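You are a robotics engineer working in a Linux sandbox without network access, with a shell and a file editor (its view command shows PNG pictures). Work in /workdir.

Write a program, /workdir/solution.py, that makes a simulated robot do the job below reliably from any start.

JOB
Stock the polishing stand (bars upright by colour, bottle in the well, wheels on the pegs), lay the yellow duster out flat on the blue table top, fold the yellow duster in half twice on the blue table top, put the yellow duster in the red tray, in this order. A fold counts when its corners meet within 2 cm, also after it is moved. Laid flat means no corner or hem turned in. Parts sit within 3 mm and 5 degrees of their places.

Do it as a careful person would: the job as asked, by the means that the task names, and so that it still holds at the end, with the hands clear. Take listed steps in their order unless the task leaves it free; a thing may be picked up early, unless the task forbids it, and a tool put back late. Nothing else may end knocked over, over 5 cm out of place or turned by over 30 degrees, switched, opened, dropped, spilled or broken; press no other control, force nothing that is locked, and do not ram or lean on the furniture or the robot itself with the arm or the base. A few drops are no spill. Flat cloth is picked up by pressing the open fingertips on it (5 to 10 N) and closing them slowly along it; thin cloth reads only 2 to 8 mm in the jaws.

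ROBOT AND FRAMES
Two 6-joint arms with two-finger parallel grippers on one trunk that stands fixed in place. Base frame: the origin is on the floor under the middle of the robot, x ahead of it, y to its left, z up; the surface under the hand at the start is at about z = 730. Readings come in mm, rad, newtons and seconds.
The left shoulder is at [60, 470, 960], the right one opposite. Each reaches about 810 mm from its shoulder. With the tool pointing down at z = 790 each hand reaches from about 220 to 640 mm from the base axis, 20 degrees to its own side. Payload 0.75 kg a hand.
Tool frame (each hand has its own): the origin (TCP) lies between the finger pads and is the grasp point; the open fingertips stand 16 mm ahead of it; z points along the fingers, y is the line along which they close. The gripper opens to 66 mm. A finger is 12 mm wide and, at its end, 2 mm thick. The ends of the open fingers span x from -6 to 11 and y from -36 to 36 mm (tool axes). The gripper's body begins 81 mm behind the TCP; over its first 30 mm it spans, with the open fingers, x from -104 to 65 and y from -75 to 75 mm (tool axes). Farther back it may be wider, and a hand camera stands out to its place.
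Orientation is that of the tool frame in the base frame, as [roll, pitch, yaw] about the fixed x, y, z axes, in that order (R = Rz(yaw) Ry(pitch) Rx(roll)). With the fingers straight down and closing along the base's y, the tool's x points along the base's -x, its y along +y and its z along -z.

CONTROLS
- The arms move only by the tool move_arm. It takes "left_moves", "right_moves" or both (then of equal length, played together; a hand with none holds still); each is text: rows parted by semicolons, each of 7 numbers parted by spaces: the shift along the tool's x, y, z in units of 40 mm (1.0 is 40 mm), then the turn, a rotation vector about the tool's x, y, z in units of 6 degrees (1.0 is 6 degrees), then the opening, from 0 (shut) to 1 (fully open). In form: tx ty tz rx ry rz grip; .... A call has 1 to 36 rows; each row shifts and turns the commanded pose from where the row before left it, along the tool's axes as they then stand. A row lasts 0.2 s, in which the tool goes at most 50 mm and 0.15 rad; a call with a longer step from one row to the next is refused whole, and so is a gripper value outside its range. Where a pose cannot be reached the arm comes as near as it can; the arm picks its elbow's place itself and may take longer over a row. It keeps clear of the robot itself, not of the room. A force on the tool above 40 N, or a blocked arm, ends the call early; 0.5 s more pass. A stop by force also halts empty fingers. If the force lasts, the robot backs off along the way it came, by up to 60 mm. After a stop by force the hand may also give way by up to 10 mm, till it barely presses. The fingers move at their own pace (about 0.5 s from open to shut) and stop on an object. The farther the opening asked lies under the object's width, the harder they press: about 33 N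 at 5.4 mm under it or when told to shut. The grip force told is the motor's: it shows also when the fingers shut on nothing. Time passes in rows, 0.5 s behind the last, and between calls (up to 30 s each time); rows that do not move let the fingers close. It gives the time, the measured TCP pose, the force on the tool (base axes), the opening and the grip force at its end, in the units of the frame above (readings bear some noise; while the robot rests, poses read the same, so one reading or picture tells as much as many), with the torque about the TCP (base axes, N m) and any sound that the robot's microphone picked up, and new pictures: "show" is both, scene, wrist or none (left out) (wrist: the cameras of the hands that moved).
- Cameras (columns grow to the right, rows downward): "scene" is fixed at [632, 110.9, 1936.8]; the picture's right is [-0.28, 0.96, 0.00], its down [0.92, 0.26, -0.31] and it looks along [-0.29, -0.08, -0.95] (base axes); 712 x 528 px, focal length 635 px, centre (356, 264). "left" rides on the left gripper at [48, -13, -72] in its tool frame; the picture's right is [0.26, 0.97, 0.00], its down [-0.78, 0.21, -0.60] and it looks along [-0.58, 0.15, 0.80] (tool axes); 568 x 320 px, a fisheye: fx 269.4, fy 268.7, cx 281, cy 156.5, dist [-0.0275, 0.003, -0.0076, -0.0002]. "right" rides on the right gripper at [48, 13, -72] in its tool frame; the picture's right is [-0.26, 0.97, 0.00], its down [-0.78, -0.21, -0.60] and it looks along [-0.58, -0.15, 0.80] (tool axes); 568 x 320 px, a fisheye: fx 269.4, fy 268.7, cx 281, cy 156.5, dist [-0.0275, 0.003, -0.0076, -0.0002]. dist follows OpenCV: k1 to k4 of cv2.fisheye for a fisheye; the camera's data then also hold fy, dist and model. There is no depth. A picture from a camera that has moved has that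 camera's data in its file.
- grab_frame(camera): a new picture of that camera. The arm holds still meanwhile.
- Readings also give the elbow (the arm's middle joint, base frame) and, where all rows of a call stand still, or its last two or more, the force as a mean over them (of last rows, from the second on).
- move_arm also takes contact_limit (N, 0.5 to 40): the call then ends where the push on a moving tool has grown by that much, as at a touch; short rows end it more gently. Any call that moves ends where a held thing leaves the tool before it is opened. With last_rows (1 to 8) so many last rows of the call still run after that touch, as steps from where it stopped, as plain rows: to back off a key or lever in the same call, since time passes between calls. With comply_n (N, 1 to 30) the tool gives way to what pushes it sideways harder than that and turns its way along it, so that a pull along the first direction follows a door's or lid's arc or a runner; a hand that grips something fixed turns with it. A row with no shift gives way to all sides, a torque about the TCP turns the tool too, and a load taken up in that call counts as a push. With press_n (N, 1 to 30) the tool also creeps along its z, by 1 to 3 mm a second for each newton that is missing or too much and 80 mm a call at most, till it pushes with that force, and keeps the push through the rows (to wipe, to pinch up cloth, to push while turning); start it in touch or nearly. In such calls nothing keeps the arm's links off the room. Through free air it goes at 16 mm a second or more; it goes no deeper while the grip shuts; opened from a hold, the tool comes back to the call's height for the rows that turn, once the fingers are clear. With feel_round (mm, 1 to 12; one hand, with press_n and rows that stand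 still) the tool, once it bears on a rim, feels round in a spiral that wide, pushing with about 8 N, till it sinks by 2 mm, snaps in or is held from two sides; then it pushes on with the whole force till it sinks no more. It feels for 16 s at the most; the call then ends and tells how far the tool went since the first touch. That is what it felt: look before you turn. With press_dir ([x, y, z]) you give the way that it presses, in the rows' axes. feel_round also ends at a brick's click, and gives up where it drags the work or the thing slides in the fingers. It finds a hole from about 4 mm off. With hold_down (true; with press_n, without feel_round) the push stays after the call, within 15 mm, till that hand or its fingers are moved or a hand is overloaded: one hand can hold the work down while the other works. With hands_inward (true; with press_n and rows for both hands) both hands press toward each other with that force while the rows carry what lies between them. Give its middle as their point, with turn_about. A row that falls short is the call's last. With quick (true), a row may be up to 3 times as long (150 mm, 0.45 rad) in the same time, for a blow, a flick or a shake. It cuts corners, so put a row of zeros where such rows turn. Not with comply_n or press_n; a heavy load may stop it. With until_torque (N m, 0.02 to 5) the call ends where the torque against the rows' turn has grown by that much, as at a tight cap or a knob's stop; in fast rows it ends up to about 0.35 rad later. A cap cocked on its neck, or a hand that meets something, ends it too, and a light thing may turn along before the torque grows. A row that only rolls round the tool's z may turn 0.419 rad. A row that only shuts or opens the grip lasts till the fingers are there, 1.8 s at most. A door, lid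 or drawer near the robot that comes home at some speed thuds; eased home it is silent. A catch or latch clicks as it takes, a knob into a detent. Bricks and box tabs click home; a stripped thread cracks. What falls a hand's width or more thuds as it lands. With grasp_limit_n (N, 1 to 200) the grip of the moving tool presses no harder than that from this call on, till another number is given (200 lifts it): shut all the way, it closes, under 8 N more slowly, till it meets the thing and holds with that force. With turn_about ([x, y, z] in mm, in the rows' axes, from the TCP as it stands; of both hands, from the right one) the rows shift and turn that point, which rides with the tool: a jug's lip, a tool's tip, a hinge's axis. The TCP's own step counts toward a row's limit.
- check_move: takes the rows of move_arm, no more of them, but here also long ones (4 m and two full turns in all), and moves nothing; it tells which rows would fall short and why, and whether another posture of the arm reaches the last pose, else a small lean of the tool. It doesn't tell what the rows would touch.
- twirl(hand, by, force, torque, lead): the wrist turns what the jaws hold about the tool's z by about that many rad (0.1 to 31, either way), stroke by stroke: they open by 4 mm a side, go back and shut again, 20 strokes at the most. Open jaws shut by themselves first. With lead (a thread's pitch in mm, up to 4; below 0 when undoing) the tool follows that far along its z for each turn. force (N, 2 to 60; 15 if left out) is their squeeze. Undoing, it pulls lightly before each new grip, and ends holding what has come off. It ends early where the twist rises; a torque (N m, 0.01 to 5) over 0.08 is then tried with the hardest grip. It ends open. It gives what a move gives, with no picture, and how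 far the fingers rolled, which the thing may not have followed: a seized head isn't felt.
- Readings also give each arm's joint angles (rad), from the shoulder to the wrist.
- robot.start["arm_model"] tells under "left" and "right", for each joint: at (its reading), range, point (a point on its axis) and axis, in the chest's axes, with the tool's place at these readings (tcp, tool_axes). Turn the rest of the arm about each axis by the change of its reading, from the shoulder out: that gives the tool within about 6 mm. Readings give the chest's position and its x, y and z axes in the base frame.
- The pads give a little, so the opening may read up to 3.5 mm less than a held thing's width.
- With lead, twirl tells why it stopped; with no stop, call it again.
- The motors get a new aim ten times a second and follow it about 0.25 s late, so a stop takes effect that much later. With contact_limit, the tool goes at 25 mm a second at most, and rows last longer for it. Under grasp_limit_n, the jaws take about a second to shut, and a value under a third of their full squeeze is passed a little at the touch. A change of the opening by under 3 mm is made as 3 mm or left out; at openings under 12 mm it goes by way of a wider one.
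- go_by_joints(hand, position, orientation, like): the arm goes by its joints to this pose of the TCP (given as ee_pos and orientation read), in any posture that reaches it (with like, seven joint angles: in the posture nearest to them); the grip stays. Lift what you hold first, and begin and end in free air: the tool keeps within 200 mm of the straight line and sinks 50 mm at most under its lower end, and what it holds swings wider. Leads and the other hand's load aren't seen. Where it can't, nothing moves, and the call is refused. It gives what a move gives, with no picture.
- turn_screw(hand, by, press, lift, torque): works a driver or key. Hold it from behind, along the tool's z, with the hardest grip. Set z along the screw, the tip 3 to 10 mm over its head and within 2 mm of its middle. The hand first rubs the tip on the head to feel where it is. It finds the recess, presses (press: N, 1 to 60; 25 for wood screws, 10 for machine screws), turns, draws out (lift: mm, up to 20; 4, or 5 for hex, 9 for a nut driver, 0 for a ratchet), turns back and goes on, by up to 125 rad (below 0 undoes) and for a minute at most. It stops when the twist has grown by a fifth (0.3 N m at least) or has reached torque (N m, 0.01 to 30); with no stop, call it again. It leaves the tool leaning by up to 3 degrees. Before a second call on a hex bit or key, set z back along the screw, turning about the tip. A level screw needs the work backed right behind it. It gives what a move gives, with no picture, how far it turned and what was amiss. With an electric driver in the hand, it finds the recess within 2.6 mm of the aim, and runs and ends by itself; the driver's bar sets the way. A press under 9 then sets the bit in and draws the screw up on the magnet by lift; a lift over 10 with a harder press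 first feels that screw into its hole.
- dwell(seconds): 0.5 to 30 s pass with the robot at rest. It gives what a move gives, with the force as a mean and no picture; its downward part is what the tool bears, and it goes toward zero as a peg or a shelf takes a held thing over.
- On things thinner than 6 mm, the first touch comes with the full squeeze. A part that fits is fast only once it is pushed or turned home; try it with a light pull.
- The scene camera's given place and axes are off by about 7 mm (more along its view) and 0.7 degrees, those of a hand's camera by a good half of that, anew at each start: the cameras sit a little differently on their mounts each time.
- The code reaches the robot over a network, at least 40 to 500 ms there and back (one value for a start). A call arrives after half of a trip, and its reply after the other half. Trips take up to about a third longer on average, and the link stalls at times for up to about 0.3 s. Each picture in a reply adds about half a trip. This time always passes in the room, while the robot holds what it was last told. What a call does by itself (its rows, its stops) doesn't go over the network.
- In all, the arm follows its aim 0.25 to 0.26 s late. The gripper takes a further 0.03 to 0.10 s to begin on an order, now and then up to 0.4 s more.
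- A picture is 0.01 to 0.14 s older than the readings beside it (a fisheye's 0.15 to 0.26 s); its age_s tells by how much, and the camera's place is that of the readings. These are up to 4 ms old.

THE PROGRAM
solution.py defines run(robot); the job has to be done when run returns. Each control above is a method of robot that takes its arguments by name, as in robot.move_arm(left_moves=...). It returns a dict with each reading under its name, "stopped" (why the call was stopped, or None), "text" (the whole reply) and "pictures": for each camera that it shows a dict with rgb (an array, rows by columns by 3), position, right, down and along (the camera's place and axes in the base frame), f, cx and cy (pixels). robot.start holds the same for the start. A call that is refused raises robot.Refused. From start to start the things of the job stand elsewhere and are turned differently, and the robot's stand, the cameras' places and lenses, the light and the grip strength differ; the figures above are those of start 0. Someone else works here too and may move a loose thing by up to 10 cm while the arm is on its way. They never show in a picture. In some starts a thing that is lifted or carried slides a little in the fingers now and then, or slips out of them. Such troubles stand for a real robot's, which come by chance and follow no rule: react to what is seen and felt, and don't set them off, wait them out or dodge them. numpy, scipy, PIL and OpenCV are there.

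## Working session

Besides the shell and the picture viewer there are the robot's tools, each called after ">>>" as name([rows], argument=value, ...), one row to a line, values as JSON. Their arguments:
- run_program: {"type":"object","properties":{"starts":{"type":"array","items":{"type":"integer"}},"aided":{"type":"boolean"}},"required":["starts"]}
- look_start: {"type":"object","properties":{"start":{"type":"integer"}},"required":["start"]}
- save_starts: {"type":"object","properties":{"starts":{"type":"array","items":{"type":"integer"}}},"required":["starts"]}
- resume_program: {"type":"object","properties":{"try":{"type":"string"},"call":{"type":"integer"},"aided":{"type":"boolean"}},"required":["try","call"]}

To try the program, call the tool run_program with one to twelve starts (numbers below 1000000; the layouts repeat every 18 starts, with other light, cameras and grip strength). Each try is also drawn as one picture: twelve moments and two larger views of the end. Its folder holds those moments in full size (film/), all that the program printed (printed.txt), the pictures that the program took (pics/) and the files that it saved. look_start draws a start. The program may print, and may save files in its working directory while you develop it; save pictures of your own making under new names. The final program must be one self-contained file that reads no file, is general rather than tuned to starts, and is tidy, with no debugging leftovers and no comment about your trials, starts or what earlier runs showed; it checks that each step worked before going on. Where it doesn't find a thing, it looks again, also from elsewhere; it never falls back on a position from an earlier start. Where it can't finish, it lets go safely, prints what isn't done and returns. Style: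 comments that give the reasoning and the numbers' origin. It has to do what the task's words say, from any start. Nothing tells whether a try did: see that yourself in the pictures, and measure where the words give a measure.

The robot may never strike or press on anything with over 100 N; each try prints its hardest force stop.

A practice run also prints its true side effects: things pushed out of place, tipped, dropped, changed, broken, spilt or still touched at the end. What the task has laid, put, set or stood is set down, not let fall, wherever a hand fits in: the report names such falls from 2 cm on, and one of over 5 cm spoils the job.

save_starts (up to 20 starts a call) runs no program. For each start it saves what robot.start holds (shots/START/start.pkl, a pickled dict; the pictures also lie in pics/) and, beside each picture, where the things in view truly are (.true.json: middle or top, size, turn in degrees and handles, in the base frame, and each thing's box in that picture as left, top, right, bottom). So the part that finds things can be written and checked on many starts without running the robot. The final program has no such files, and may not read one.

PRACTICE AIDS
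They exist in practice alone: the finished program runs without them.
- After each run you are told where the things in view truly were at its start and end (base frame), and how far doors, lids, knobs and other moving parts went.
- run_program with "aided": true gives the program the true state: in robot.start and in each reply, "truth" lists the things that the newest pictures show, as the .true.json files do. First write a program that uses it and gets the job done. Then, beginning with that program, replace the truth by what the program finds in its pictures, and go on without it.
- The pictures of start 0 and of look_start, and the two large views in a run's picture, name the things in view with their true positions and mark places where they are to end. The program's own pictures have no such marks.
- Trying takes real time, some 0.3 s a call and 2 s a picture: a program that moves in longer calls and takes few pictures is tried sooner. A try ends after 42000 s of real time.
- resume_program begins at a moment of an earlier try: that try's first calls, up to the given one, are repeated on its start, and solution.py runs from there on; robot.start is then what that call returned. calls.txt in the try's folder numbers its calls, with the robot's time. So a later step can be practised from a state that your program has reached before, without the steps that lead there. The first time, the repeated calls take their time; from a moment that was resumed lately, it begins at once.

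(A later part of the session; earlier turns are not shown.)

```bash
cd /workdir && cat dev/main_k2.py && cat dev/exp.py && cat b.sh && cat dev/queue.txt
```

```text
def scoop(w, arm, edge, inward, span, out, tilts, still=0.9, force=PRESS, widths=None):
    inw = np.r_[inward, 0]; tilts = np.atleast_1d(tilts)
    def pose(level, inner, width, t):
        R = rot(t * DEG * np.cross(-UP, inw)) @ level.R; y = R[:, 1] * np.sign(R[:, 1] @ inw); return Pose(inner - width / 2 * y - R @ PINCH, R)
    pin = at(edge + (span - out) * inward, 3)
    options = sorted(w.pinch_options(arm, edge + (span / 2 - out) * inward, left_of(inward), (0,), span), key=lambda o: o[0])
    level = next(p for _, p in options if min(arm.room(hovering(pose(p, pin, span, t), h)) for t in tilts for h in (0, 75)) > 0.02)
    first = pose(level, pin, span, tilts[0])
    w.touch(arm, first, span, force); off = arm.pose.p - first.p
    if widths is None: widths = np.r_[np.linspace(span, 13, int(span / 6) - 1)[1:], 0, 0]
    ts = np.interp(np.arange(1, len(widths) + 1), np.linspace(0, len(widths), len(tilts)), tilts)
    path = [pose(level, pin - (1 - still) / 2 * (span - k) * inw, k, t).moved(off) for k, t in zip(widths, ts)]
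    w.stroke(arm, path, widths, force); note('pinched', arm.name, arm.pose.p - first.p, arm.force, arm.width); w.check_hold(arm)

def rel(w, tag):
    cloth = w.duster(); t = true(w, 'yellow duster')[0]; c = np.array(t['own_corners']) - (0, 0, 730)
    note('=', tag, c.astype(int).tolist(), 'top', t['top_z'] - 730, {'%d%d' % (i, j): round(norm(c[i] - c[j])) for i in range(4) for j in range(i) if norm(c[i] - c[j]) < 90}, np.round(cloth.frame()[2]))
    checkpoint(w); return cloth
def fold1(w, cloth, inset=8., span=46., tension=4., low=8., endx=45., sweep=70., bias=0.):
    middle, ahead, _ = cloth.frame(); across = left_of(ahead)
    middle, width = cloth.chord(middle, across)
    spots = {arm: cloth.chord(middle + side * (width / 2 - 24) * across, ahead)[0] + bias * ahead for arm, side in zip(w.arms, (1, -1))}
    spots = {arm: cloth.nearest(spots[arm] + side * 24 * across) for arm, side in zip(w.arms, (1, -1))} if 0 else {arm: spots[arm] + side * across * ((cloth.chord(spots[arm], across, 20)[0] - spots[arm]) @ across * side + cloth.chord(spots[arm], across, 20)[1] / 2 - inset) for arm, side in zip(w.arms, (1, -1))}
    pair = w.best_pair(*(w.pinch_options(arm, spot, across, (0,), span) for arm, spot in spots.items()))
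    apart = w.pinch_both(*pair[1:], span) + tension
    end, run = w.bed - (SIDE / 2 - endx) * X, HALF_HANG + sweep
    w.carry_both([at(middle, 150), at(end + (run - 10) * X, 160), at(end + run * X, HALF_HANG + 8)], apart, 15)
    lay = laying(run, HALF_HANG); lay[-1] = (run, low)
    w.carry_both([at(end + (run - step) * X, height) for step, height in lay], apart, 17)
    w.let_go(*w.arms); w.release()
    return rel(w, 'fold1')
FL = dict(tilts=(4, 4, -15, -30, -25, -10, 0), widths=[40, 37, 34, 31, 28, 25, 22, 19, 16, 13, 0, 0])
def fold2(w, cloth, span=46, out=6., tilts=3., t=44., still=1., dx=0., top=100., side=-1, low=16., x=0., widths=None, free=(50, 25, 10), pitch=0.):
    arm = w.left; middle, ahead, size = cloth.frame(); across = side * left_of(ahead)
    middle, length = cloth.chord(middle + dx * ahead, across, 25)
    end, goal = middle + length / 2 * across, middle - (length / 2 - t) * across + x * ahead
    scoop(w, arm, end, -across, span, out, tilts, still, widths=widths); cloth_truth(w, 'pinched!')
    first = arm.pose; start = tips(arm)[:2]; axis = np.cross(-UP, np.r_[across, 0])
    rows = paced(np.array([(*tips(arm), 0)] + [(*at(start + p * (goal - start), h), 100 * pitch * DEG * min(1, p * 1.3)) for p, h in [(0.06, 0.3 * top), (0.25, 0.8 * top), (0.5, top), (0.75, 0.8 * top), (0.94, 0.4 * top), (1, low)]]), 15)[1:]
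    path = [Pose(r[:3] - rot(-r[3] / 100 * axis) @ first.R @ PINCH, rot(-r[3] / 100 * axis) @ first.R) for r in rows]
    note('room', min(arm.room(p) for p in path), path[-1].R[:, 2] * 10)
    w.bear({arm: path}); cloth_truth(w, 'laid')
    width, forward, rise = free; here = arm.pose; parts = np.linspace(0, 1, 5)[1:]
    w.play({arm: [here.moved(np.r_[-across * forward * p, rise * p]) for p in parts]}, {arm: np.maximum(13, width * parts)})
    w.go(arm, hovering(arm.pose, FLIGHT), speed=15); w.release()
    return rel(w, 'fold2')
def smooth(w, arm, pin, out, span=64, force=5, tilt=2.5):
    pose = w.pinch_pose(arm, pin + 25 * out, left_of(out), (0,), 64)
    way = pose.R[:, 1] * np.sign(pose.R[:2, 1] @ out); R = rot(tilt * DEG * np.cross(way, UP)) @ pose.R
    w.touch(arm, Pose(at(pin, 6) + 7 * way - R @ PINCH, R), 14, force); widths = np.arange(19, span + 1, 5.0)
    w.stroke(arm, [arm.pose.moved(way * (width - 14) / 2) for width in widths], widths, force)
    w.go(arm, hovering(arm.pose, FLIGHT), speed=15); w.park(arm); return rel(w, 'smooth')
def side_look(w, arm, spot, yaw, lean=45, dist=120):
    R = hand_turn(yaw * DEG, lean * DEG); sight = R @ unit(np.array([-0.4, 0, 0.92]))
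    for d in range(dist, 300, 10):
        pose = Pose(at(spot, 5) - d * sight - R @ w.given[arm.name].p, R)
        if pose(hand_points(66))[:, 2].min() > TABLE_Z + 32 and arm.room(pose) > 0.02 and w.obstacles().clearance(pose(hand_points(66))) > 8:
            w.fly(arm, pose, opening=66); w.look(arm); return
    note('no side look')
def run(robot):
    w = restore(Folder, robot, resumed(robot))
    try:
        job = queued(); cloth = w.duster(); cloth_truth(w, 'start')
        exec(job, globals(), dict(w=w, cloth=cloth))
    except Exception:
        note(traceback.format_exc())
def lay(w, arms, y, apart, x0, x1, L, headings=None, speed=18, z1=8):
    """hands hang at x0, sweep, end at x1"""
    d = np.sign(x1 - x0); run = abs(x1 - x0); sweep = run - L + 25
    st = [(8, L + 12), (sweep, L - 35), (sweep + 0.62 * (run - sweep), 0.5 * L), (run - 18, 25), (run, z1)]
    w.carry({arm: [at((x0 + d * s, y + side * apart / 2), h) for s, h in st] for arm, side in arms}, speed=speed, headings=headings)
def iron(w, outs, span=36):
    for arm, out in outs.items():
        w.press(arm, 3, tips(arm)[2] - TABLE_Z - 3)
        here = arm.pose; widths = np.array([13., 20, 27, 34, 40])
        w.play({arm: [here.moved(np.r_[out * k / 2, 0]) for k in widths]}, {arm: widths}, pressing=True, press_n=3, press_dir=list(arm.aim_R.T @ -UP))
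        w.go(arm, hovering(arm.pose, FLIGHT), speed=15)
def report(w, tag):
    cloth = w.duster(); c = cloth_truth(w, tag); r = cloth.rectangle()
    note('RECT', np.round(r).tolist(), sides_of(r), cloth.shortfalls(), cloth.area ** .5); checkpoint(w)
    return cloth, c
def near_pair(c):
    k = min(range(4), key=lambda k: c[k, 0] + c[k - 1, 0]); a, b = c[k, :2], c[k - 1, :2]
    a, b = (a, b) if a[1] > b[1] else (b, a); u = unit(a - b); n = np.array([u[1], -u[0]])
    return (a, unit(n - u)), (b, unit(n + u))
def gaps(c):
    return {(i, j): round(norm((c[i] - c[j])[:2])) for i in range(4) for j in range(i) if norm(c[i] - c[j]) < 90}
def quad(cloth):
    """near-right, near-left, far-left, far-right"""
    r = cloth.rectangle(); pts = [k.point for k in cloth.corners()]
    out = []
    for p in r:
        q = min(pts, key=lambda q: norm(q - p)) if pts else p
        out.append(q if norm(q - p) < 15 else p)
    m = r.mean(0)
    return np.array(sorted(out, key=lambda p: np.arctan2(*(p - m)[::-1]) % (2 * np.pi)))[[2, 1, 0, 3]]
def peek(w, arm, spot, yaw, lean=0., lowest=90):
    pose = w.viewpoint(arm, at(spot, 0), yaw * DEG, lean * DEG, lowest)
    if pose: w.fly(arm, pose, opening=66); return w.look(arm)
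def scan(w, arm, a, b, count, yaw=0., lean=-20., height=150.):
    views = []
    for k, p in enumerate(np.linspace(a, b, count)):
        pose = Pose(at(p, height), hand_turn(yaw * DEG, lean * DEG))
        if arm.room(pose) < 0.02: note('no room', p); continue
        w.fly(arm, pose, opening=66) if not views else w.go(arm, pose)
        views.append(w.look(arm))
    w.park(arm); return views
def queued():
    lines = open('/workdir/dev/queue.txt').read().strip().split('\n')
    open('/workdir/dev/queue.txt', 'w').write('\n'.join(lines[1:]) + '\n'); note('JOB', lines[0]); return lines[0]
#!/bin/sh
cat dev/exp.py dev/$1.py > /tmp/main.py && python3 build.py /tmp/main.py
```

```bash
cd /workdir && cat src/00_head.py src/10_arm.py
```

```text
"""Stock the polishing stand, spread the duster, fold it twice and put it in the tray.

Lengths are mm, angles rad, poses in the base frame unless a name says otherwise.
"""
import itertools

import cv2
import numpy as np
from scipy.ndimage import gaussian_filter1d, map_coordinates
from scipy.optimize import least_squares
from scipy.spatial.transform import Rotation

TABLE_Z = 730.0
TABLE_HALF = np.array([240.0, 500.0])
PLATFORM_X, PLATFORM_Z = 182.0, 836.0   # front edge and top of the slab that carries the arms
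TIP = 16.0                              # the fingertips stand this far ahead of the TCP
FULL_OPEN = 66.0
UP = np.array([0.0, 0.0, 1.0])
DOWN = np.diag([-1.0, 1.0, -1.0])       # fingers down, closing along y, hand camera on the robot's side
DEG = np.pi / 180


class Failed(Exception):
    """A step could not be done."""


def rot_z(angle):
    c, s = np.cos(angle), np.sin(angle)
    return np.array([[c, -s, 0.0], [s, c, 0.0], [0.0, 0.0, 1.0]])


def rot_y(angle):
    c, s = np.cos(angle), np.sin(angle)
    return np.array([[c, 0.0, s], [0.0, 1.0, 0.0], [-s, 0.0, c]])


def rot(vector):
    return cv2.Rodrigues(np.asarray(vector, float))[0]


def rotvec(matrix):
    return Rotation.from_matrix(matrix).as_rotvec()


def wrap(angle, period=2 * np.pi):
    return (angle + period / 2) % period - period / 2


def unit(vector):
    return vector / (np.linalg.norm(vector, axis=-1, keepdims=True) + 1e-12)


def norm(vector):
    return np.linalg.norm(vector, axis=-1)


def at(xy, height):
    """The point that lies `height` over the table at xy."""
    return np.array([xy[0], xy[1], TABLE_Z + height])


def hand_turn(yaw, lean=0.0):
    """Tool axes with the jaws level: `lean` swings the fingers from straight down toward heading `yaw`."""
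    return rot_z(yaw) @ rot_y(-lean) @ DOWN


class Pose:
    """A rigid placement; `a * b` chains two, `a(points)` carries points into the outer frame."""

    def __init__(self, p=(0.0, 0.0, 0.0), R=np.eye(3)):
        self.p, self.R = np.array(p, float), np.array(R, float)

    def __mul__(self, other):
        return Pose(self(other.p), self.R @ other.R)

    def __call__(self, points):
        return np.asarray(points, float) @ self.R.T + self.p

    def inv(self):
        return Pose(-self.R.T @ self.p, self.R.T)

    def moved(self, shift, turn=(0.0, 0.0, 0.0)):
        """Shifted, and turned about its own origin, along the outer axes."""
        return Pose(self.p + shift, rot(turn) @ self.R)

    def raised(self, height):
        return Pose(self.p + height * UP, self.R)

    def backed(self, distance):
        """Drawn back along its own z."""
        return Pose(self.p - distance * self.R[:, 2], self.R)

    def toward(self, other, part):
        return self.moved(part * (other.p - self.p), part * rotvec(other.R @ self.R.T))

    @property
    def yaw(self):
        return np.arctan2(self.R[1, 0], self.R[0, 0])


def on_table(x, y, yaw=0.0):
    return Pose((x, y, TABLE_Z), rot_z(yaw))
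# ---------------------------------------------------------------- arms

ROW_MM, ROW_RAD = 48.0, 0.145           # just under what a row may do


class Arm:
    """One arm. Its joint angles are taken in the right arm's sense and always with the elbow up."""

    def __init__(self, name, start):
        self.name = name
        model = start["arm_model"][name]
        points, chest = np.array(model["point"]), np.array([0.0, 0.0, start["chest position"][2]])
        upper = points[3] - points[1]
        self.shoulder = points[1] + chest
        self.upper, self.fore = norm(upper), norm(points[5] - points[3])
        self.hand = norm(np.array(model["tcp"]) - points[5])
        self.crook = np.arctan2(norm(upper[:2]), upper[2]) - model["at"][1]
        ranges = np.delete(np.array(model["range"]), 2, axis=0)
        # Stay off the joints' ends, off the stretched elbow and off the straight wrist.
        self.low = np.maximum(ranges[:, 0] + 0.08, [-9, -9, self.crook + 0.27, -2.0, 0.2, -9])
        self.high = np.minimum(ranges[:, 1] - 0.06, [9, 9, 2.75, 2.0, 9, 9])
        self.offset = np.zeros(6)       # true joint angles less their readings, found by calibration
        self.side = np.zeros(6)         # the way each joint last moved, -1 to 1
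        self.slack = np.zeros(3)        # how far the aim lies inside what the hand presses on
        self.aim_R = DOWN.copy()        # rows are given in the commanded axes; they start straight down
        self.opening = FULL_OPEN
        self.read(start)

    def read(self, reply):
        turn = Rotation.from_euler("xyz", reply[self.name + "_orientation"]).as_matrix()
        self.read_pose = Pose(reply[self.name + "_ee_pos"], turn)
        self.read_q = self.solve(self.read_pose)
        self.width = reply[self.name + "_width"]
        self.force = np.array(reply[self.name + "_contact_force"])

    @property
    def q(self):
        return self.read_q + self.offset

    @property
    def pose(self):
        return self.forward(self.q)

    def joints_at(self, q):
        """Elbow and wrist."""
        heading = rot_z(q[0])
        elbow = self.shoulder + heading @ rot_y(q[1] + self.crook)[:, 2] * self.upper
        return elbow, elbow + heading @ rot_y(q[1] + q[2])[:, 2] * self.fore

    def forward(self, q):
        R = rot_z(q[0]) @ rot_y(q[1] + q[2]) @ rot_z(q[3]) @ rot_y(q[4]) @ rot_z(q[5])
        return Pose(self.joints_at(q)[1] + self.hand * R[:, 2], R)

    def solve(self, pose):
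        """Joint angles for a tool pose; beyond its reach the arm comes out stretched."""
        w = pose.p - self.hand * pose.R[:, 2] - self.shoulder
        cos_bend = (w @ w - self.upper ** 2 - self.fore ** 2) / (2 * self.upper * self.fore)
        bend = np.arccos(np.clip(cos_bend, -1, 1))
        slope = np.arctan2(np.hypot(w[0], w[1]), w[2])
        slope -= np.arctan2(self.fore * np.sin(bend), self.upper + self.fore * np.cos(bend))
        heading = np.arctan2(w[1], w[0])
        M = (rot_z(heading) @ rot_y(slope + bend)).T @ pose.R
        return np.array([heading, slope - self.crook, bend + self.crook, np.arctan2(M[1, 2], M[0, 2]),
                         np.arccos(np.clip(M[2, 2], -1, 1)), np.arctan2(M[2, 1], -M[2, 0])])

    def room(self, pose):
        """How far the joint nearest to its limit stays off it; below zero the pose is out of reach."""
        q = self.solve(pose)
        return min((q - self.low).min(), (self.high - q).min())

    def play(self, q):
        """How far friction leaves each joint behind its aim: half the gap between the step responses
        in the two directions. It grows with the load, so at the shoulder with the wrist's reach."""
        reach = norm((self.joints_at(q)[1] - self.shoulder)[:2])
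        return np.array([2.2, 2.5 + 0.028 * reach, 4.0, 2.0, 2.0, 1.0]) * 1e-3

    def aims(self, path):
        """Poses to command so that the true hand runs through `path`, friction allowed for."""
        last, side = self.q, self.side.copy()
        poses, sides = [self.forward(self.read_q + self.play(last) * side).moved(self.slack)], [side]
        for pose in path:
            q = np.clip(self.solve(pose), self.low - 0.05, self.high + 0.05)
            side = np.clip(side + (q - last) / 1e-3, -1, 1)     # a step of 2 mrad counts as a reversal
            poses.append(self.forward(q - self.offset + self.play(q) * side))
            sides.append(side)
            last = q
        return poses, sides

    def swing(self, goal, here=None, speed=34.0):
        """A path through free air: the TCP on a straight line, the wrist unwinding as its joints must."""
        here = here or self.pose
        q0, q1 = self.solve(here), self.solve(goal)

        def along(part):
            by_joints = self.forward(q0 + part * (q1 - q0))
            return Pose(here.p + part * (goal.p - here.p), by_joints.R)

        steps = [along(part) for part in np.linspace(0, 1, 9)]
        if min(self.room(pose) for pose in steps[1:-1]) < min(0.0, self.room(here)):
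            def along(part):
                return self.forward(q0 + part * (q1 - q0))
            steps = [along(part) for part in np.linspace(0, 1, 9)]
        return [along(part) for part in eased(rows_needed(steps, speed))]


def rows_needed(poses, speed):
    pairs = list(zip(poses, poses[1:]))
    return max(sum(norm(b.p - a.p) for a, b in pairs) / speed,
               sum(norm(rotvec(b.R @ a.R.T)) for a, b in pairs) / 0.11)


def eased(rows):
    """Fractions of a way that takes `rows` rows at full speed, with a soft start and stop."""
    count = int(np.ceil(rows + (1.5 if rows > 1 else 0.5)))
    index = np.arange(count) + 0.5
    pace = np.minimum(1.0, np.minimum(index, count - index) / 1.5)
    return np.cumsum(pace) / pace.sum()


def line(start, goal, speed=30.0):
    """A straight path, `speed` mm a row at the most."""
    return [start.toward(goal, part) for part in eased(rows_needed([start, goal], speed))]


def through(poses, speed=30.0):
    return [pose for a, b in zip(poses, poses[1:]) for pose in line(a, b, speed)]


class Mover:
    """Plays paths of true tool poses on the robot."""

    def __init__(self, robot):
        self.robot = robot
        self.left, self.right = Arm("left", robot.start), Arm("right", robot.start)
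        self.arms = (self.left, self.right)

    def other(self, arm):
        return self.left if arm is self.right else self.right

    def play(self, paths, openings=None, pressing=False, **options):
        """Run {arm: poses}. `openings` gives an arm one width, or one for each pose.

        With `pressing` the path ends against something. Returns why the robot stopped, or None.
        """
        count = max(len(path) for path in paths.values())
        tracks = {}
        for arm, path in paths.items():
            widths = list(np.atleast_1d((openings or {}).get(arm, arm.opening)))
            widths += widths[-1:] * (count - len(widths))
            tracks[arm] = (*arm.aims(list(path) + [path[-1]] * (count - len(path))), widths)
        rows = {arm: [] for arm in paths}
        for i in range(count):
            pieces = max(max(norm(aims[i + 1].p - aims[i].p) / ROW_MM,
                             norm(rotvec(aims[i + 1].R @ aims[i].R.T)) / ROW_RAD)
                         for aims, _, _ in tracks.values())
            pieces = int(pieces / (3 if options.get("quick") else 1)) + 1
            for arm, (aims, sides, widths) in tracks.items():
                step = ((aims[i + 1].p - aims[i].p) / pieces, rotvec(aims[i + 1].R @ aims[i].R.T) / pieces)
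                rows[arm] += [(*step, widths[i], sides[i + 1])] * pieces
        stopped = None
        for first in range(0, len(next(iter(rows.values()))), 36):
            stopped = self.send({arm: rows[arm][first:first + 36] for arm in paths}, options)
            if stopped:
                break
        for arm, path in paths.items():
            short = path[-1].p[2] - arm.pose.p[2]
            arm.slack = min(0.0, short) * UP if pressing and not stopped else np.zeros(3)
        return stopped

    def send(self, rows, options):
        texts, turns = {}, {}
        for arm, steps in rows.items():
            R, lines, turns[arm] = arm.aim_R, [], []
            for shift, turn, width, _ in steps:
                numbers = [*(R.T @ shift / 40), *(R.T @ turn / (6 * DEG)), np.clip(width / FULL_OPEN, 0, 1)]
                lines.append(" ".join("%.5f" % number for number in numbers))
                R = rot(turn) @ R
                turns[arm].append(R)
            texts[arm.name + "_moves"] = ";".join(lines)
        reply = self.robot.move_arm(**texts, **options)
        for arm in self.arms:
            arm.read(reply)
        for arm, steps in rows.items():
            done = -1
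            if reply["stopped"]:
                words = reply["stopped"].replace(":", " ").replace(",", " ").split()
                numbers = [int(b) for a, b in zip(words, words[1:]) if a == "row" and b.isdigit()]
                done = min(numbers[0], len(steps)) - 1 if numbers else -1
            arm.aim_R, arm.opening, arm.side = turns[arm][done], steps[done][2], steps[done][3]
            if norm(rotvec(arm.aim_R @ arm.read_pose.R.T)) > 5 * DEG:
                arm.aim_R = arm.read_pose.R     # the robot has taken its aim back to where it stands
        return reply["stopped"]

    def go(self, arm, *goals, speed=30.0, opening=None, **options):
        """Straight lines through the goals."""
        openings = None if opening is None else {arm: opening}
        return self.play({arm: through([arm.pose, *goals], speed)}, openings, **options)

    def hold_still(self, openings, rows=1, **options):
        """Rows without motion, in which the fingers go to {arm: width, or one width for each row}."""
        steps = {arm: [(np.zeros(3), np.zeros(3), width, arm.side) for width in np.resize(widths, rows)]
                 for arm, widths in openings.items()}
        return self.send(steps, options)

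    def press(self, arm, force, way):
        """Creep straight down, by about `way` mm, till the hand pushes with `force`."""
        rows = min(36, int(max(0.0, way) / 3.2) + 4)        # through the air it creeps 16 mm a second
        self.play({arm: [arm.pose.raised(-1.5)] * rows}, pressing=True,
                  press_n=force, press_dir=list(arm.aim_R.T @ -UP))

    def settle(self, goals, within=1.2, tries=3):
        """Correct what friction has left between the hands and their goals."""
        for _ in range(tries):
            off = {arm: [goal] for arm, goal in goals.items()
                   if norm((arm.pose.p - goal.p) * [1, 1, 0.5]) > within}
            if not off:
                return
            self.play(off)
```

```bash
cd /workdir && cat src/55_cloth.py src/60_hands.py
```

```text
# ---------------------------------------------------------------- seeing the duster

SIDE = 292.0                            # of the square duster, measured in pictures of it lying flat
STEP = 2.0
BLUNT = 12.0                            # a corner that stays so far inside the square is turned in
SHORTEST_HEM = 85.0                     # on less there is no room for both hands


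def cross(a, b):
    return a[..., 0] * b[..., 1] - a[..., 1] * b[..., 0]


def meeting(first, second):
    """Where two lines, a point and a direction each, cross."""
    (a, u), (b, v) = first, second
    return a + u * cross(b - a, v) / (cross(u, v) + 1e-9)


class Corner:
    """A point of the outline with the directions of the two borders that leave it."""

    def __init__(self, point, legs, bow, view):
        self.point, self.legs = point, legs
        self.inward = unit(legs[0] + legs[1])
        self.angle = np.arccos(np.clip(legs[0] @ legs[1], -1, 1))
        # How unlike the duster's own corner it is, whose hems run straight and at a right angle: 1 to 2 for those.
        self.doubt = abs(self.angle - np.pi / 2) / (10 * DEG) + bow / 2
        # Folds make corners too, but mostly blunt ones, and their bulges are unevenly lit.
        grid = np.array([(a, b, 1) for a in range(5, 50, 3) for b in range(5, 50, 3) if a + b < 62], float)
        shade = np.log(view.colours(view.project(grid @ [[*legs[0], 0], [*legs[1], 0], at(point, 2)]), 0.5)[:, :2].mean(1) + 4)
        uneven = np.std(shade - grid @ np.linalg.lstsq(grid, shade, rcond=None)[0])
        self.chance = 1 / (1 + np.exp(max(0.0, self.angle - np.pi / 2) / (10 * DEG)) * (uneven / 0.06) ** 1.6)

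    @property
    def clean(self):
        return self.doubt < 3.3

    def inside(self, depth):
        return self.point + depth * self.inward


class Hem:
    """A straight stretch of the outline from a corner on; a whole one ends at the next corner."""

    def __init__(self, start, end, side, corners):
        self.start, self.end, self.whole = start, end, len(corners) == 2
        self.chance, self.doubt = max(corner.chance for corner in corners), max(corner.doubt for corner in corners)
        self.way, self.length = unit(end - start), norm(end - start)
        self.inward = side * left_of(self.way)


class Cloth:
    """The duster's outline on the table, counterclockwise, with a point every STEP mm."""

    def __init__(self, view, blob, height):
        self.view = view
        contours = cv2.findContours(blob.astype(np.uint8), cv2.RETR_EXTERNAL, cv2.CHAIN_APPROX_NONE)[0]
        pixels = gaussian_filter1d(max(contours, key=len)[:, 0].astype(float), 1.0, axis=0, mode="wrap")
        pixels = self.on_edge(pixels)
        points = view.lift(pixels, height)[:, :2]
        if cross(points, np.roll(points, -1, 0)).sum() < 0:
            points = points[::-1]
        along = np.r_[0, np.cumsum(norm(points - np.roll(points, -1, 0)))]
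        self.outline = np.array([np.interp(np.arange(0, along[-1], STEP), along[:-1], axis) for axis in points.T]).T
        self.area = cross(points, np.roll(points, -1, 0)).sum() / 2
        self.middle = view.lift(mask_pixels(blob).mean(0), height)[:2]
        pixels = view.project(np.c_[self.outline, np.full(len(self.outline), TABLE_Z + height)])
        columns, rows = np.rint(pixels).astype(int).T
        self.free = view.shows(pixels) & grown(view.clear, -3)[rows.clip(0, blob.shape[0] - 1),
                                                               columns.clip(0, blob.shape[1] - 1)]

    def on_edge(self, pixels):
        """Move border pixels to where the colour is half way from yellow to its surroundings."""
        along = unit(np.roll(pixels, -2, 0) - np.roll(pixels, 2, 0))
        normals, offsets = np.c_[-along[:, 1], along[:, 0]], np.arange(-3, 3.1, 0.5)
        yellow = self.view.colours(pixels[:, None] + offsets[:, None] * normals[:, None]) @ (1.0, 0.3, -1.0)
        change = np.diff(yellow, axis=1) ** 2
        shift = change @ (offsets[1:] - 0.25) / (change.sum(1) + 1e-6)
        return pixels + gaussian_filter1d(shift, 1.0, mode="wrap")[:, None] * normals

    def corners(self):
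        """The outline's convex bends, sharpest first."""
        points, span = self.outline, int(30 / STEP)
        back, ahead = unit(np.roll(points, span, 0) - points), unit(np.roll(points, -span, 0) - points)
        angles = np.arctan2(cross(ahead, back), np.sum(ahead * back, 1)) % (2 * np.pi)
        found = []
        for k in np.argsort(angles):
            around = np.arange(k - span, k + span + 1) % len(points)
            if angles[k] > 140 * DEG or angles[around].min() < angles[k] or not self.free[around[5:-5]].all():
                continue
            lines, bow = [], 0.0
            for side in (1, -1):
                leg = (k + side * np.arange(int(8 / STEP), int(60 / STEP))) % len(points)
                leg = points[leg[self.free[leg]]] if self.free[leg].sum() > 8 else points[leg]
                axes = np.linalg.svd(leg - leg.mean(0))[2]
                lines.append((leg.mean(0), axes[0] * np.sign(axes[0] @ (leg.mean(0) - points[k]))))
                bow = max(bow, np.abs((leg - leg.mean(0)) @ axes[1]).max())
            meet = meeting(*lines)
            blunt = norm(meet - points[k])
            found.append(Corner(meet if blunt < 8 else points[k], (lines[0][1], lines[1][1]), max(bow, blunt / 3), self.view))
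        return found

    def hems(self):
        """The straight stretches of the outline that begin at a corner, the most promising first."""
        corners, found = [corner for corner in self.corners() if corner.doubt < 4.5], []
        for corner, side in itertools.product(corners, (1, -1)):
            first = np.argmin(norm(self.outline - corner.point))
            indices = (first + side * np.arange(int((SIDE + 24) / STEP))) % len(self.outline)
            run = self.outline[indices] - corner.point
            for k in range(len(run) - 1, int(SHORTEST_HEM / STEP), -1):
                way, length = unit(run[k]), norm(run[k])
                if (np.abs(cross(run[:k], way)).max() < 4 + length / 30 and way @ corner.legs[side < 0] > np.cos(20 * DEG)
                        and length > SHORTEST_HEM and self.free[indices[:k]].mean() > 0.8):
                    partners = [other for other in corners if norm(other.point - corner.point - run[k]) < 28
                                and norm(other.point - corner.point) > SIDE - 30]
                    if not partners:
                        found.append(Hem(corner.point, corner.point + run[k], side, [corner]))
                    elif side > 0:
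                        found.append(Hem(corner.point, partners[0].point, side, [corner, partners[0]]))
                    break
        return sorted(found, key=lambda hem: -hem.length * hem.chance ** 0.5)

    def rectangle(self):
        """Corners of the rectangle along whose sides most of the outline runs, counterclockwise."""
        points = self.outline[self.free]
        (x, y), size, angle = cv2.minAreaRect(points.astype(np.float32))

        def misses(v):
            local = np.abs((points - v[:2]) @ rot_z(v[2])[:2, :2])
            return (local - v[3:]).max(1)

        v = least_squares(misses, [x, y, angle * DEG, size[0] / 2, size[1] / 2], loss="cauchy",
                          f_scale=2.0, x_scale=[1, 1, 0.01, 1, 1]).x
        return v[:2] + (v[3:] * [(1, 1), (-1, 1), (-1, -1), (1, -1)]) @ rot_z(v[2])[:2, :2].T

    def frame(self):
        """That rectangle's middle, the direction of its sides that point away from the robot, and its depth and width."""
        corners = self.rectangle()
        sides = np.roll(corners, -1, 0) - corners
        k = np.argmax(unit(sides)[:, 0])
        return corners.mean(0), unit(sides[k]), norm(sides[[k, k - 1]])

    def chord(self, point, way, half_width=12.0):
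        """The middle and the length of the cloth's extent along `way` through a point."""
        offsets = self.outline - point
        along = offsets[np.abs(cross(offsets, way)) < half_width] @ way
        if not along.min(initial=0) < 0 < along.max(initial=0):
            raise Lost
        back, front = np.median(along[along < 0]), np.median(along[along > 0])
        return point + (back + front) / 2 * way, front - back

    def nearest(self, point):
        return self.outline[np.argmin(norm(self.outline - point))]

    def square(self):
        """Whether the whole square shows, its corners perhaps turned in."""
        return self.area > 0.92 * SIDE ** 2 and np.abs(sides_of(self.rectangle()) - SIDE).max() < 14

    def quad(self):
        """Where the hems would meet if they ran straight on at each corner of that rectangle."""
        corners, meets = self.rectangle(), []
        for k, corner in enumerate(corners):
            lines = []
            for other in corners[[k - 1, k - 3]]:
                way, offsets = unit(other - corner), self.outline - corner
                along, aside = offsets @ way, cross(way, offsets)
                near = (np.abs(aside) < 25) & (along > 30) & (along < 150)
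                fit = least_squares(lambda v: v[0] + v[1] * along[near] / 100 - aside[near], [0, 0], loss="cauchy").x if near.any() else (0, 0)
                lines.append((corner + fit[0] * left_of(way), way + fit[1] / 100 * left_of(way)))
            meets.append(meeting(*lines))
        return np.array(meets)

    def shortfalls(self):
        """How far the outline stays from each of those points."""
        return np.array([norm(self.outline - corner).min() for corner in self.quad()])

    def flat(self):
        return self.area > 0.965 * SIDE ** 2 and self.square() and self.shortfalls().max() < BLUNT


def sides_of(corners):
    return norm(corners - np.roll(corners, -1, 0))


def cloth_in(view, height=2.0):
    """The duster as a picture shows it, taken to lie so high over the table; None if it doesn't show."""
    found = blobs(grown(grown(view.painted("yellow"), 2), -2), 300)
    return Cloth(view, found[0], height) if found else None
# ---------------------------------------------------------------- pinching and carrying cloth

PINCH = np.array([TIP_X, 0.0, TIP])     # where the fingertips meet, in the tool frame
SPAN = 36.0                             # the opening with which a pinch begins; from less the cloth slips out
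PRESS = 6.0                             # N; with the joints' friction the fingertips then press about 9
TILTS = np.arange(-24, 79, 3) * DEG
# Corner points of what the hand has within the box of its body: bracket, rails, camera, wrist and fingers.
HAND_SHAPE = np.vstack([box_points(-104, 0, -42, 42, -111, -81), box_points(-28, 28, -75, 75, -111, -81),
                        box_points(30, 72, -34, 34, -110, -61), box_points(-45, 45, -45, 45, -260, -140),
                        box_points(-2, 9, -20, 20, TIP, TIP)])


class Lost(Exception):
    """A hand did not get the duster, or no longer has it."""


def tips_at(point, heading, lean=0.0, pitch=0.0, roll=0.0):
    """A hand with its fingertips at a point, and the ridge in its jaws along `heading`. The fingers swing from
    straight down by `lean` along the ridge, which leaves the jaws level, and then by `pitch` to its left."""
    R = rot(pitch * rot_z(heading)[:, 0]) @ hand_turn(heading, lean) @ rot_z(-roll)
    return Pose(point - R @ PINCH, R)


def reaching(arm, point, heading, least=-np.inf, roll=0.0):
    """Such poses for each of the TILTS in the arm's plane, with no less lean than `least`."""
    off = bearing(arm, point) - heading
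    leans = np.maximum(least, np.arcsin(np.sin(TILTS) * np.cos(off)))
    pitches = np.arctan(np.tan(TILTS) * np.sin(off))
    return [tips_at(point, heading, lean, pitch, roll) for lean, pitch in zip(leans, pitches)]


def least_lean(apart):
    """Hands that face each other have to lean apart by so much, or their brackets meet."""
    return min(36 * DEG, (255 - apart) * 0.22 * DEG)


def tips(arm):
    return arm.pose(PINCH)


def holding(arm):
    return 0.8 < arm.width < 16         # empty jaws read 0, a pinch of the duster 2 and more


def angle_of(way):
    return np.arctan2(way[1], way[0])


def left_of(way):
    return np.array([-way[1], way[0]])


def bearing(arm, point):
    """The heading from the shoulder to a point: leaning this way lengthens the reach most."""
    return angle_of(point[:2] - arm.shoulder[:2])


def heading_of(pose):
    """The heading that a hand has when it is set upright by the shortest turn."""
    axis = np.cross(pose.R[:, 2], -UP)
    return angle_of(-rot(unit(axis) * np.arctan2(norm(axis), -pose.R[2, 2])) @ pose.R[:, 0])


def hands_gaps(lefts, rights):
    """The gap between the hands for each pair of these poses: the widest slab that fits between them."""
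    yaw = angle_of(lefts[0](PINCH) - rights[0](PINCH))
    normals = np.array([(rot_z(yaw + turn * DEG) @ rot_y(tilt * DEG))[:, 0]
                        for turn in (-30, 0, 30) for tilt in range(-45, 46, 15)]).T
    left, right = (np.array([pose(HAND_SHAPE) for pose in poses]) @ normals for poses in (lefts, rights))
    return (left.min(1)[:, None] - right.max(1)).max(2)


def forearm_gap(arm, pose, other):
    """How near the other hand, at its pose, is to the axis of this arm's forearm."""
    return norm(np.linspace(*arm.joints_at(arm.solve(pose)), 12)[:, None] - other(HAND_BODY)).min()


def paced(stations, speed):
    """One row of numbers for each row of a move through these stations."""
    lengths = np.r_[0, np.cumsum(norm(np.diff(stations, axis=0)) + 1e-3)]
    marks = lengths[-1] * np.r_[0, eased(lengths[-1] / speed)]
    return np.array([np.interp(marks, lengths, column) for column in np.transpose(stations)]).T


def laying(run, length):
    """(way gone, height) for laying down what hangs `length` below the fingertips, on a run of that length.

    The lower hem touches down at once and is swept along the table, so that it trails and can't turn
    under. Then the hands come down on the arc on which a chain that drags on the table is just taut.
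    """
    return [(20, 0.85 * length), (run - 0.68 * length - 12, 0.78 * length), (run - 0.46 * length - 12, 0.66 * length),
            (run - 0.27 * length - 12, 0.47 * length), (run - 0.09 * length - 12, 0.22 * length + 6), (run, 24), (run, 8)]


def flinging(end, way, start, run, length):
    """The points, one for each row, at which the fingertips fling out what hangs `length` below them, and lay it down.

    Let straight down, its lower end would as likely turn under as not. So the hands go along `way` for half of its
    swing, from `start` to `run` beyond the `end`, and drop as it whips out ahead of them. Then they draw it back, slowly
    lest it slide on. The numbers are those that opened the worst curled ends in a model of a hanging chain.
    """
    low = 0.54 * length
    swing = [(start, length + 40), (0.47 * start + 0.53 * run, length + 22), (run, length + 40), (run - 32, min(length, low + 122))]
    drag = paced([(run - 46, low), (0.56 * (run - 46), 0.8 * low), (0.24 * (run - 46), 0.45 * low), (8, 24), (0, 9)], 28)
    return [at(end + step * way, height) for step, height in [*swing, *drag]]


class Pincher(Stocker):
    rolls = None                        # by how much each hand, as it pinched, was turned from facing the other

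    def carried(self, arm, options, quick_rows):
        """A path through one of each row's poses: it tilts the hand as little and as smoothly as the reach and
        the things around allow. The first row of `options` is where the hand stands."""
        offs = np.array([rotvec(arm.pose.R @ pose.R.T) for pose in options[0]])
        first = np.argmin(norm(offs))
        columns, body = self.obstacles(), hand_points(8)
        change, calm_rows = np.abs(TILTS - TILTS[:, None]), len(options) - 1 - quick_rows
        totals, rows, choices, joints = 9 * change[first], [], [], []
        for k, poses in enumerate(options[1:], 1):
            askew = rot(offs[first] * max(0.0, 1 - k / max(12, 0.6 * calm_rows)))     # what the hand is turned otherwise goes out on the way
            rows.append([Pose(pose(PINCH) - askew @ pose.R @ PINCH, askew @ pose.R) for pose in poses])
            joints.append(np.array([arm.solve(pose) for pose in rows[-1]]))
            rooms = np.minimum(joints[-1] - arm.low, arm.high - joints[-1]).min(1)
            gaps = np.array([min(columns.clearance(pose(body)), pose(HAND_BODY)[:, 2].min() - TABLE_Z) for pose in rows[-1]])
            steps = change + 99 * (change > (7 if k <= calm_rows else 19) * DEG)
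            if k > calm_rows:           # a joint turns 0.4 rad in a row; for more, the row lasts longer
                steps = steps + 20 * (np.abs(joints[-1][:, None] - joints[-2]).max(2) - 0.36).clip(0)
            choices.append((totals + steps).argmin(1))
            totals = (totals + steps).min(1) + 0.3 * np.abs(TILTS) + 100 * (0.05 - rooms).clip(0) + 0.3 * (15 - gaps).clip(0)
        path, k = [], totals.argmin()
        for poses, choice in zip(rows[::-1], choices[::-1]):
            path.insert(0, poses[k])
            k = choice[k]
        gap, room = min(columns.clearance(pose(body)) for pose in path), min(arm.room(pose) for pose in path)
        if gap < 8 or room < 0: note("CARRY TIGHT", arm.name, gap, room)
        return path

    def carry(self, arm, points, heading=None, speed=22.0, fling=()):
        """Take the fingertips through the points, and then through those of a `fling`, one in each row.
        By the last of the former the hand is turned to `heading`, or else in line with the arm."""
        points = paced([tips(arm), *points], speed)
        near, far = bearing(arm, points[0]), bearing(arm, points[-1])
        headings = np.linspace(near + wrap(heading_of(arm.pose) - near),
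                               far + (0.0 if heading is None else wrap(heading - far)), len(points))
        rows = [*zip(points, headings), *((point, headings[-1]) for point in fling)]
        self.bear({arm: self.carried(arm, [reaching(arm, *row) for row in rows], len(fling))}, len(fling))

    def carry_both(self, middles, apart, speed=22.0, toe=0.0, fling=()):
        """The same for the middle between both hands' fingertips. By the second point the hands are side by side
        and so far apart. With `toe` they turn the ends of what they hold away from the robot."""
        left, right = tips(self.left), tips(self.right)
        undone = np.maximum(0.0, 1 - np.arange(len(middles) + 1) / 2)
        yaws, spans = undone * wrap(angle_of(left - right) - np.pi / 2), apart + undone * (norm(left - right) - apart)
        stations = [*paced(np.c_[[(left + right) / 2, *middles], 200 * yaws, spans], speed),     # a turn counts 200 mm a rad
                    *((*point, 0.0, apart) for point in fling)]
        paths = {arm: self.carried(arm, [
            reaching(arm, (x, y, z) + side * span / 2 * rot_z(turn / 200)[:, 1], turn / 200 - side * np.pi / 2,
                     least_lean(span), self.rolls[arm.name] - side * toe) for x, y, z, turn, span in stations], len(fling))
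            for arm, side in zip(self.arms, (1, -1))}
        gap = min(hands_gaps([a], [b]).min() for a, b in zip(*paths.values()))
        if gap < 10: note("HANDS TIGHT", gap)
        self.bear(paths, len(fling))

    def bear(self, paths, quick_rows=0):
        """Play paths, their last rows in a quick call, and make sure that the hands still hold."""
        count = len(next(iter(paths.values()))) - quick_rows
        for part, options in [(slice(count), {})] + [(slice(count, None), {"quick": True})] * (quick_rows > 0):
            if options: cloth_truth(self, "sheet")
            if self.play({arm: path[part] for arm, path in paths.items()}, **options):
                raise Lost
            self.check_hold(*paths)

    def check_hold(self, *arms):
        if not all(holding(arm) for arm in arms):
            raise Lost

    def pinch_options(self, arm, spot, along, turns, span):
        """(cost, pose) for the ways to pinch at a spot, with the ridge turned from the direction `along` by
        one of `turns`. Upright and unturned is best."""
        columns, points, ahead = self.obstacles(), hand_points(span), bearing(arm, spot)
        options = []
        for turn, flip in itertools.product(np.multiply(turns, DEG), (0, np.pi)):
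            heading = angle_of(along) + turn + flip
            off = abs(wrap(heading - ahead))
            for lean in np.arange(-36, 37, 6) * DEG if off < 150 * DEG else ():
                pose = tips_at(at(spot, 0), heading, lean)
                if min(arm.room(pose), arm.room(hovering(pose, 75))) > 0.02:
                    gap = min(columns.clearance(pose(points)), columns.clearance(hovering(pose, 75)(points)))
                    if gap > 4:
                        options.append((1.5 * abs(lean) + lean ** 2 + abs(turn) + 0.25 * off - min(gap, 20) / 20, pose))
        return options

    def pinch_pose(self, arm, spot, along, turns=(0,), span=SPAN):
        """The best of those poses, or None."""
        options = self.pinch_options(arm, spot, along, turns, span)
        return min(options, key=lambda option: option[0], default=(0, None))[1]

    def best_pair(self, lefts, rights):
        """Of both hands' options, the cheapest pair (cost, left pose, right pose) that leaves room between the
        hands, and with which the wrists can turn till the hands are side by side; or None."""
        if not lefts or not rights:
            return None
        turn = wrap(np.pi / 2 - angle_of(lefts[0][1](PINCH) - rights[0][1](PINCH)))
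        costs = [np.array([cost + 99 * (abs(wrap(heading_of(pose) - bearing(arm, pose.p)) + turn) > 145 * DEG)
                           for cost, pose in options]) for arm, options in zip(self.arms, (lefts, rights))]
        lefts, rights = ([pose for _, pose in options] for options in (lefts, rights))
        totals = costs[0][:, None] + costs[1] + 99 * (hands_gaps(lefts, rights) < 15) + abs(turn) / 2
        for i, k in zip(*np.unravel_index(totals.argsort(axis=None), totals.shape)):
            if totals[i, k] > 50 or abs(turn) > 112 * DEG:
                return None
            # Closer than 65 mm the robot takes the arms to meet.
            if min(forearm_gap(self.left, lefts[i], rights[k]), forearm_gap(self.right, rights[k], lefts[i])) > 70:
                return totals[i, k], lefts[i], rights[k]
        return None

    def pinch_both(self, left, right, span=SPAN):
        """Pinch at both poses, the nearer one first, since the other arm reaches over it. Returns their distance."""
        facing = angle_of(left(PINCH) - right(PINCH))
        self.rolls = {"left": heading_of(left) - facing - np.pi, "right": heading_of(right) - facing}
        for arm, pose in sorted(zip(self.arms, (left, right)), key=lambda pair: pair[1].p[0]):
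            self.pinch(arm, pose, span)
        return norm(tips(self.left) - tips(self.right))

    def touch(self, arm, pose, span, force):
        """Come down on the table at a pose, the fingers `span` apart."""
        if pose is None:
            raise Lost
        self.fly(arm, hovering(pose, 75), opening=span)
        self.go(arm, hovering(pose, 18), speed=15)
        self.play({arm: [pose.raised(9)]})
        self.press(arm, force, 8)
        note("pressed", arm.name, tips(arm), arm.pose.p - pose.p, arm.force, "heading", heading_of(pose) / DEG, "lean", np.arccos(min(1, -pose.R[2, 2])) / DEG)

    def stroke(self, arm, path, widths, force):
        """Go through a path on the table while the fingertips keep pressing."""
        self.play({arm: path}, {arm: widths}, pressing=True, press_n=force, press_dir=list(arm.aim_R.T @ -UP), grasp_limit_n=200)

    def pinch(self, arm, pose, span=SPAN, shift=(0.0, 0.0)):
        """Press the open fingertips on the table at a pose and close them, going by `shift` meanwhile."""
        self.touch(arm, pose, span, PRESS)
        widths = np.r_[np.linspace(span, 13, int(span / 6) - 1)[1:], 0, 0]       # the jaws take no small steps under 12 mm
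        self.stroke(arm, [arm.pose.moved(np.r_[shift, 0] * (1 - width / span)) for width in widths], widths, PRESS)
        note("pinched", arm.name, arm.pose.p - pose.p, arm.force, arm.width)
        self.check_hold(arm)

    def let_go(self, *arms):
        self.hold_still({arm: 24.0 for arm in arms}, 2)
        self.play({arm: line(arm.pose, hovering(arm.pose, FLIGHT), 15) for arm in arms})
```

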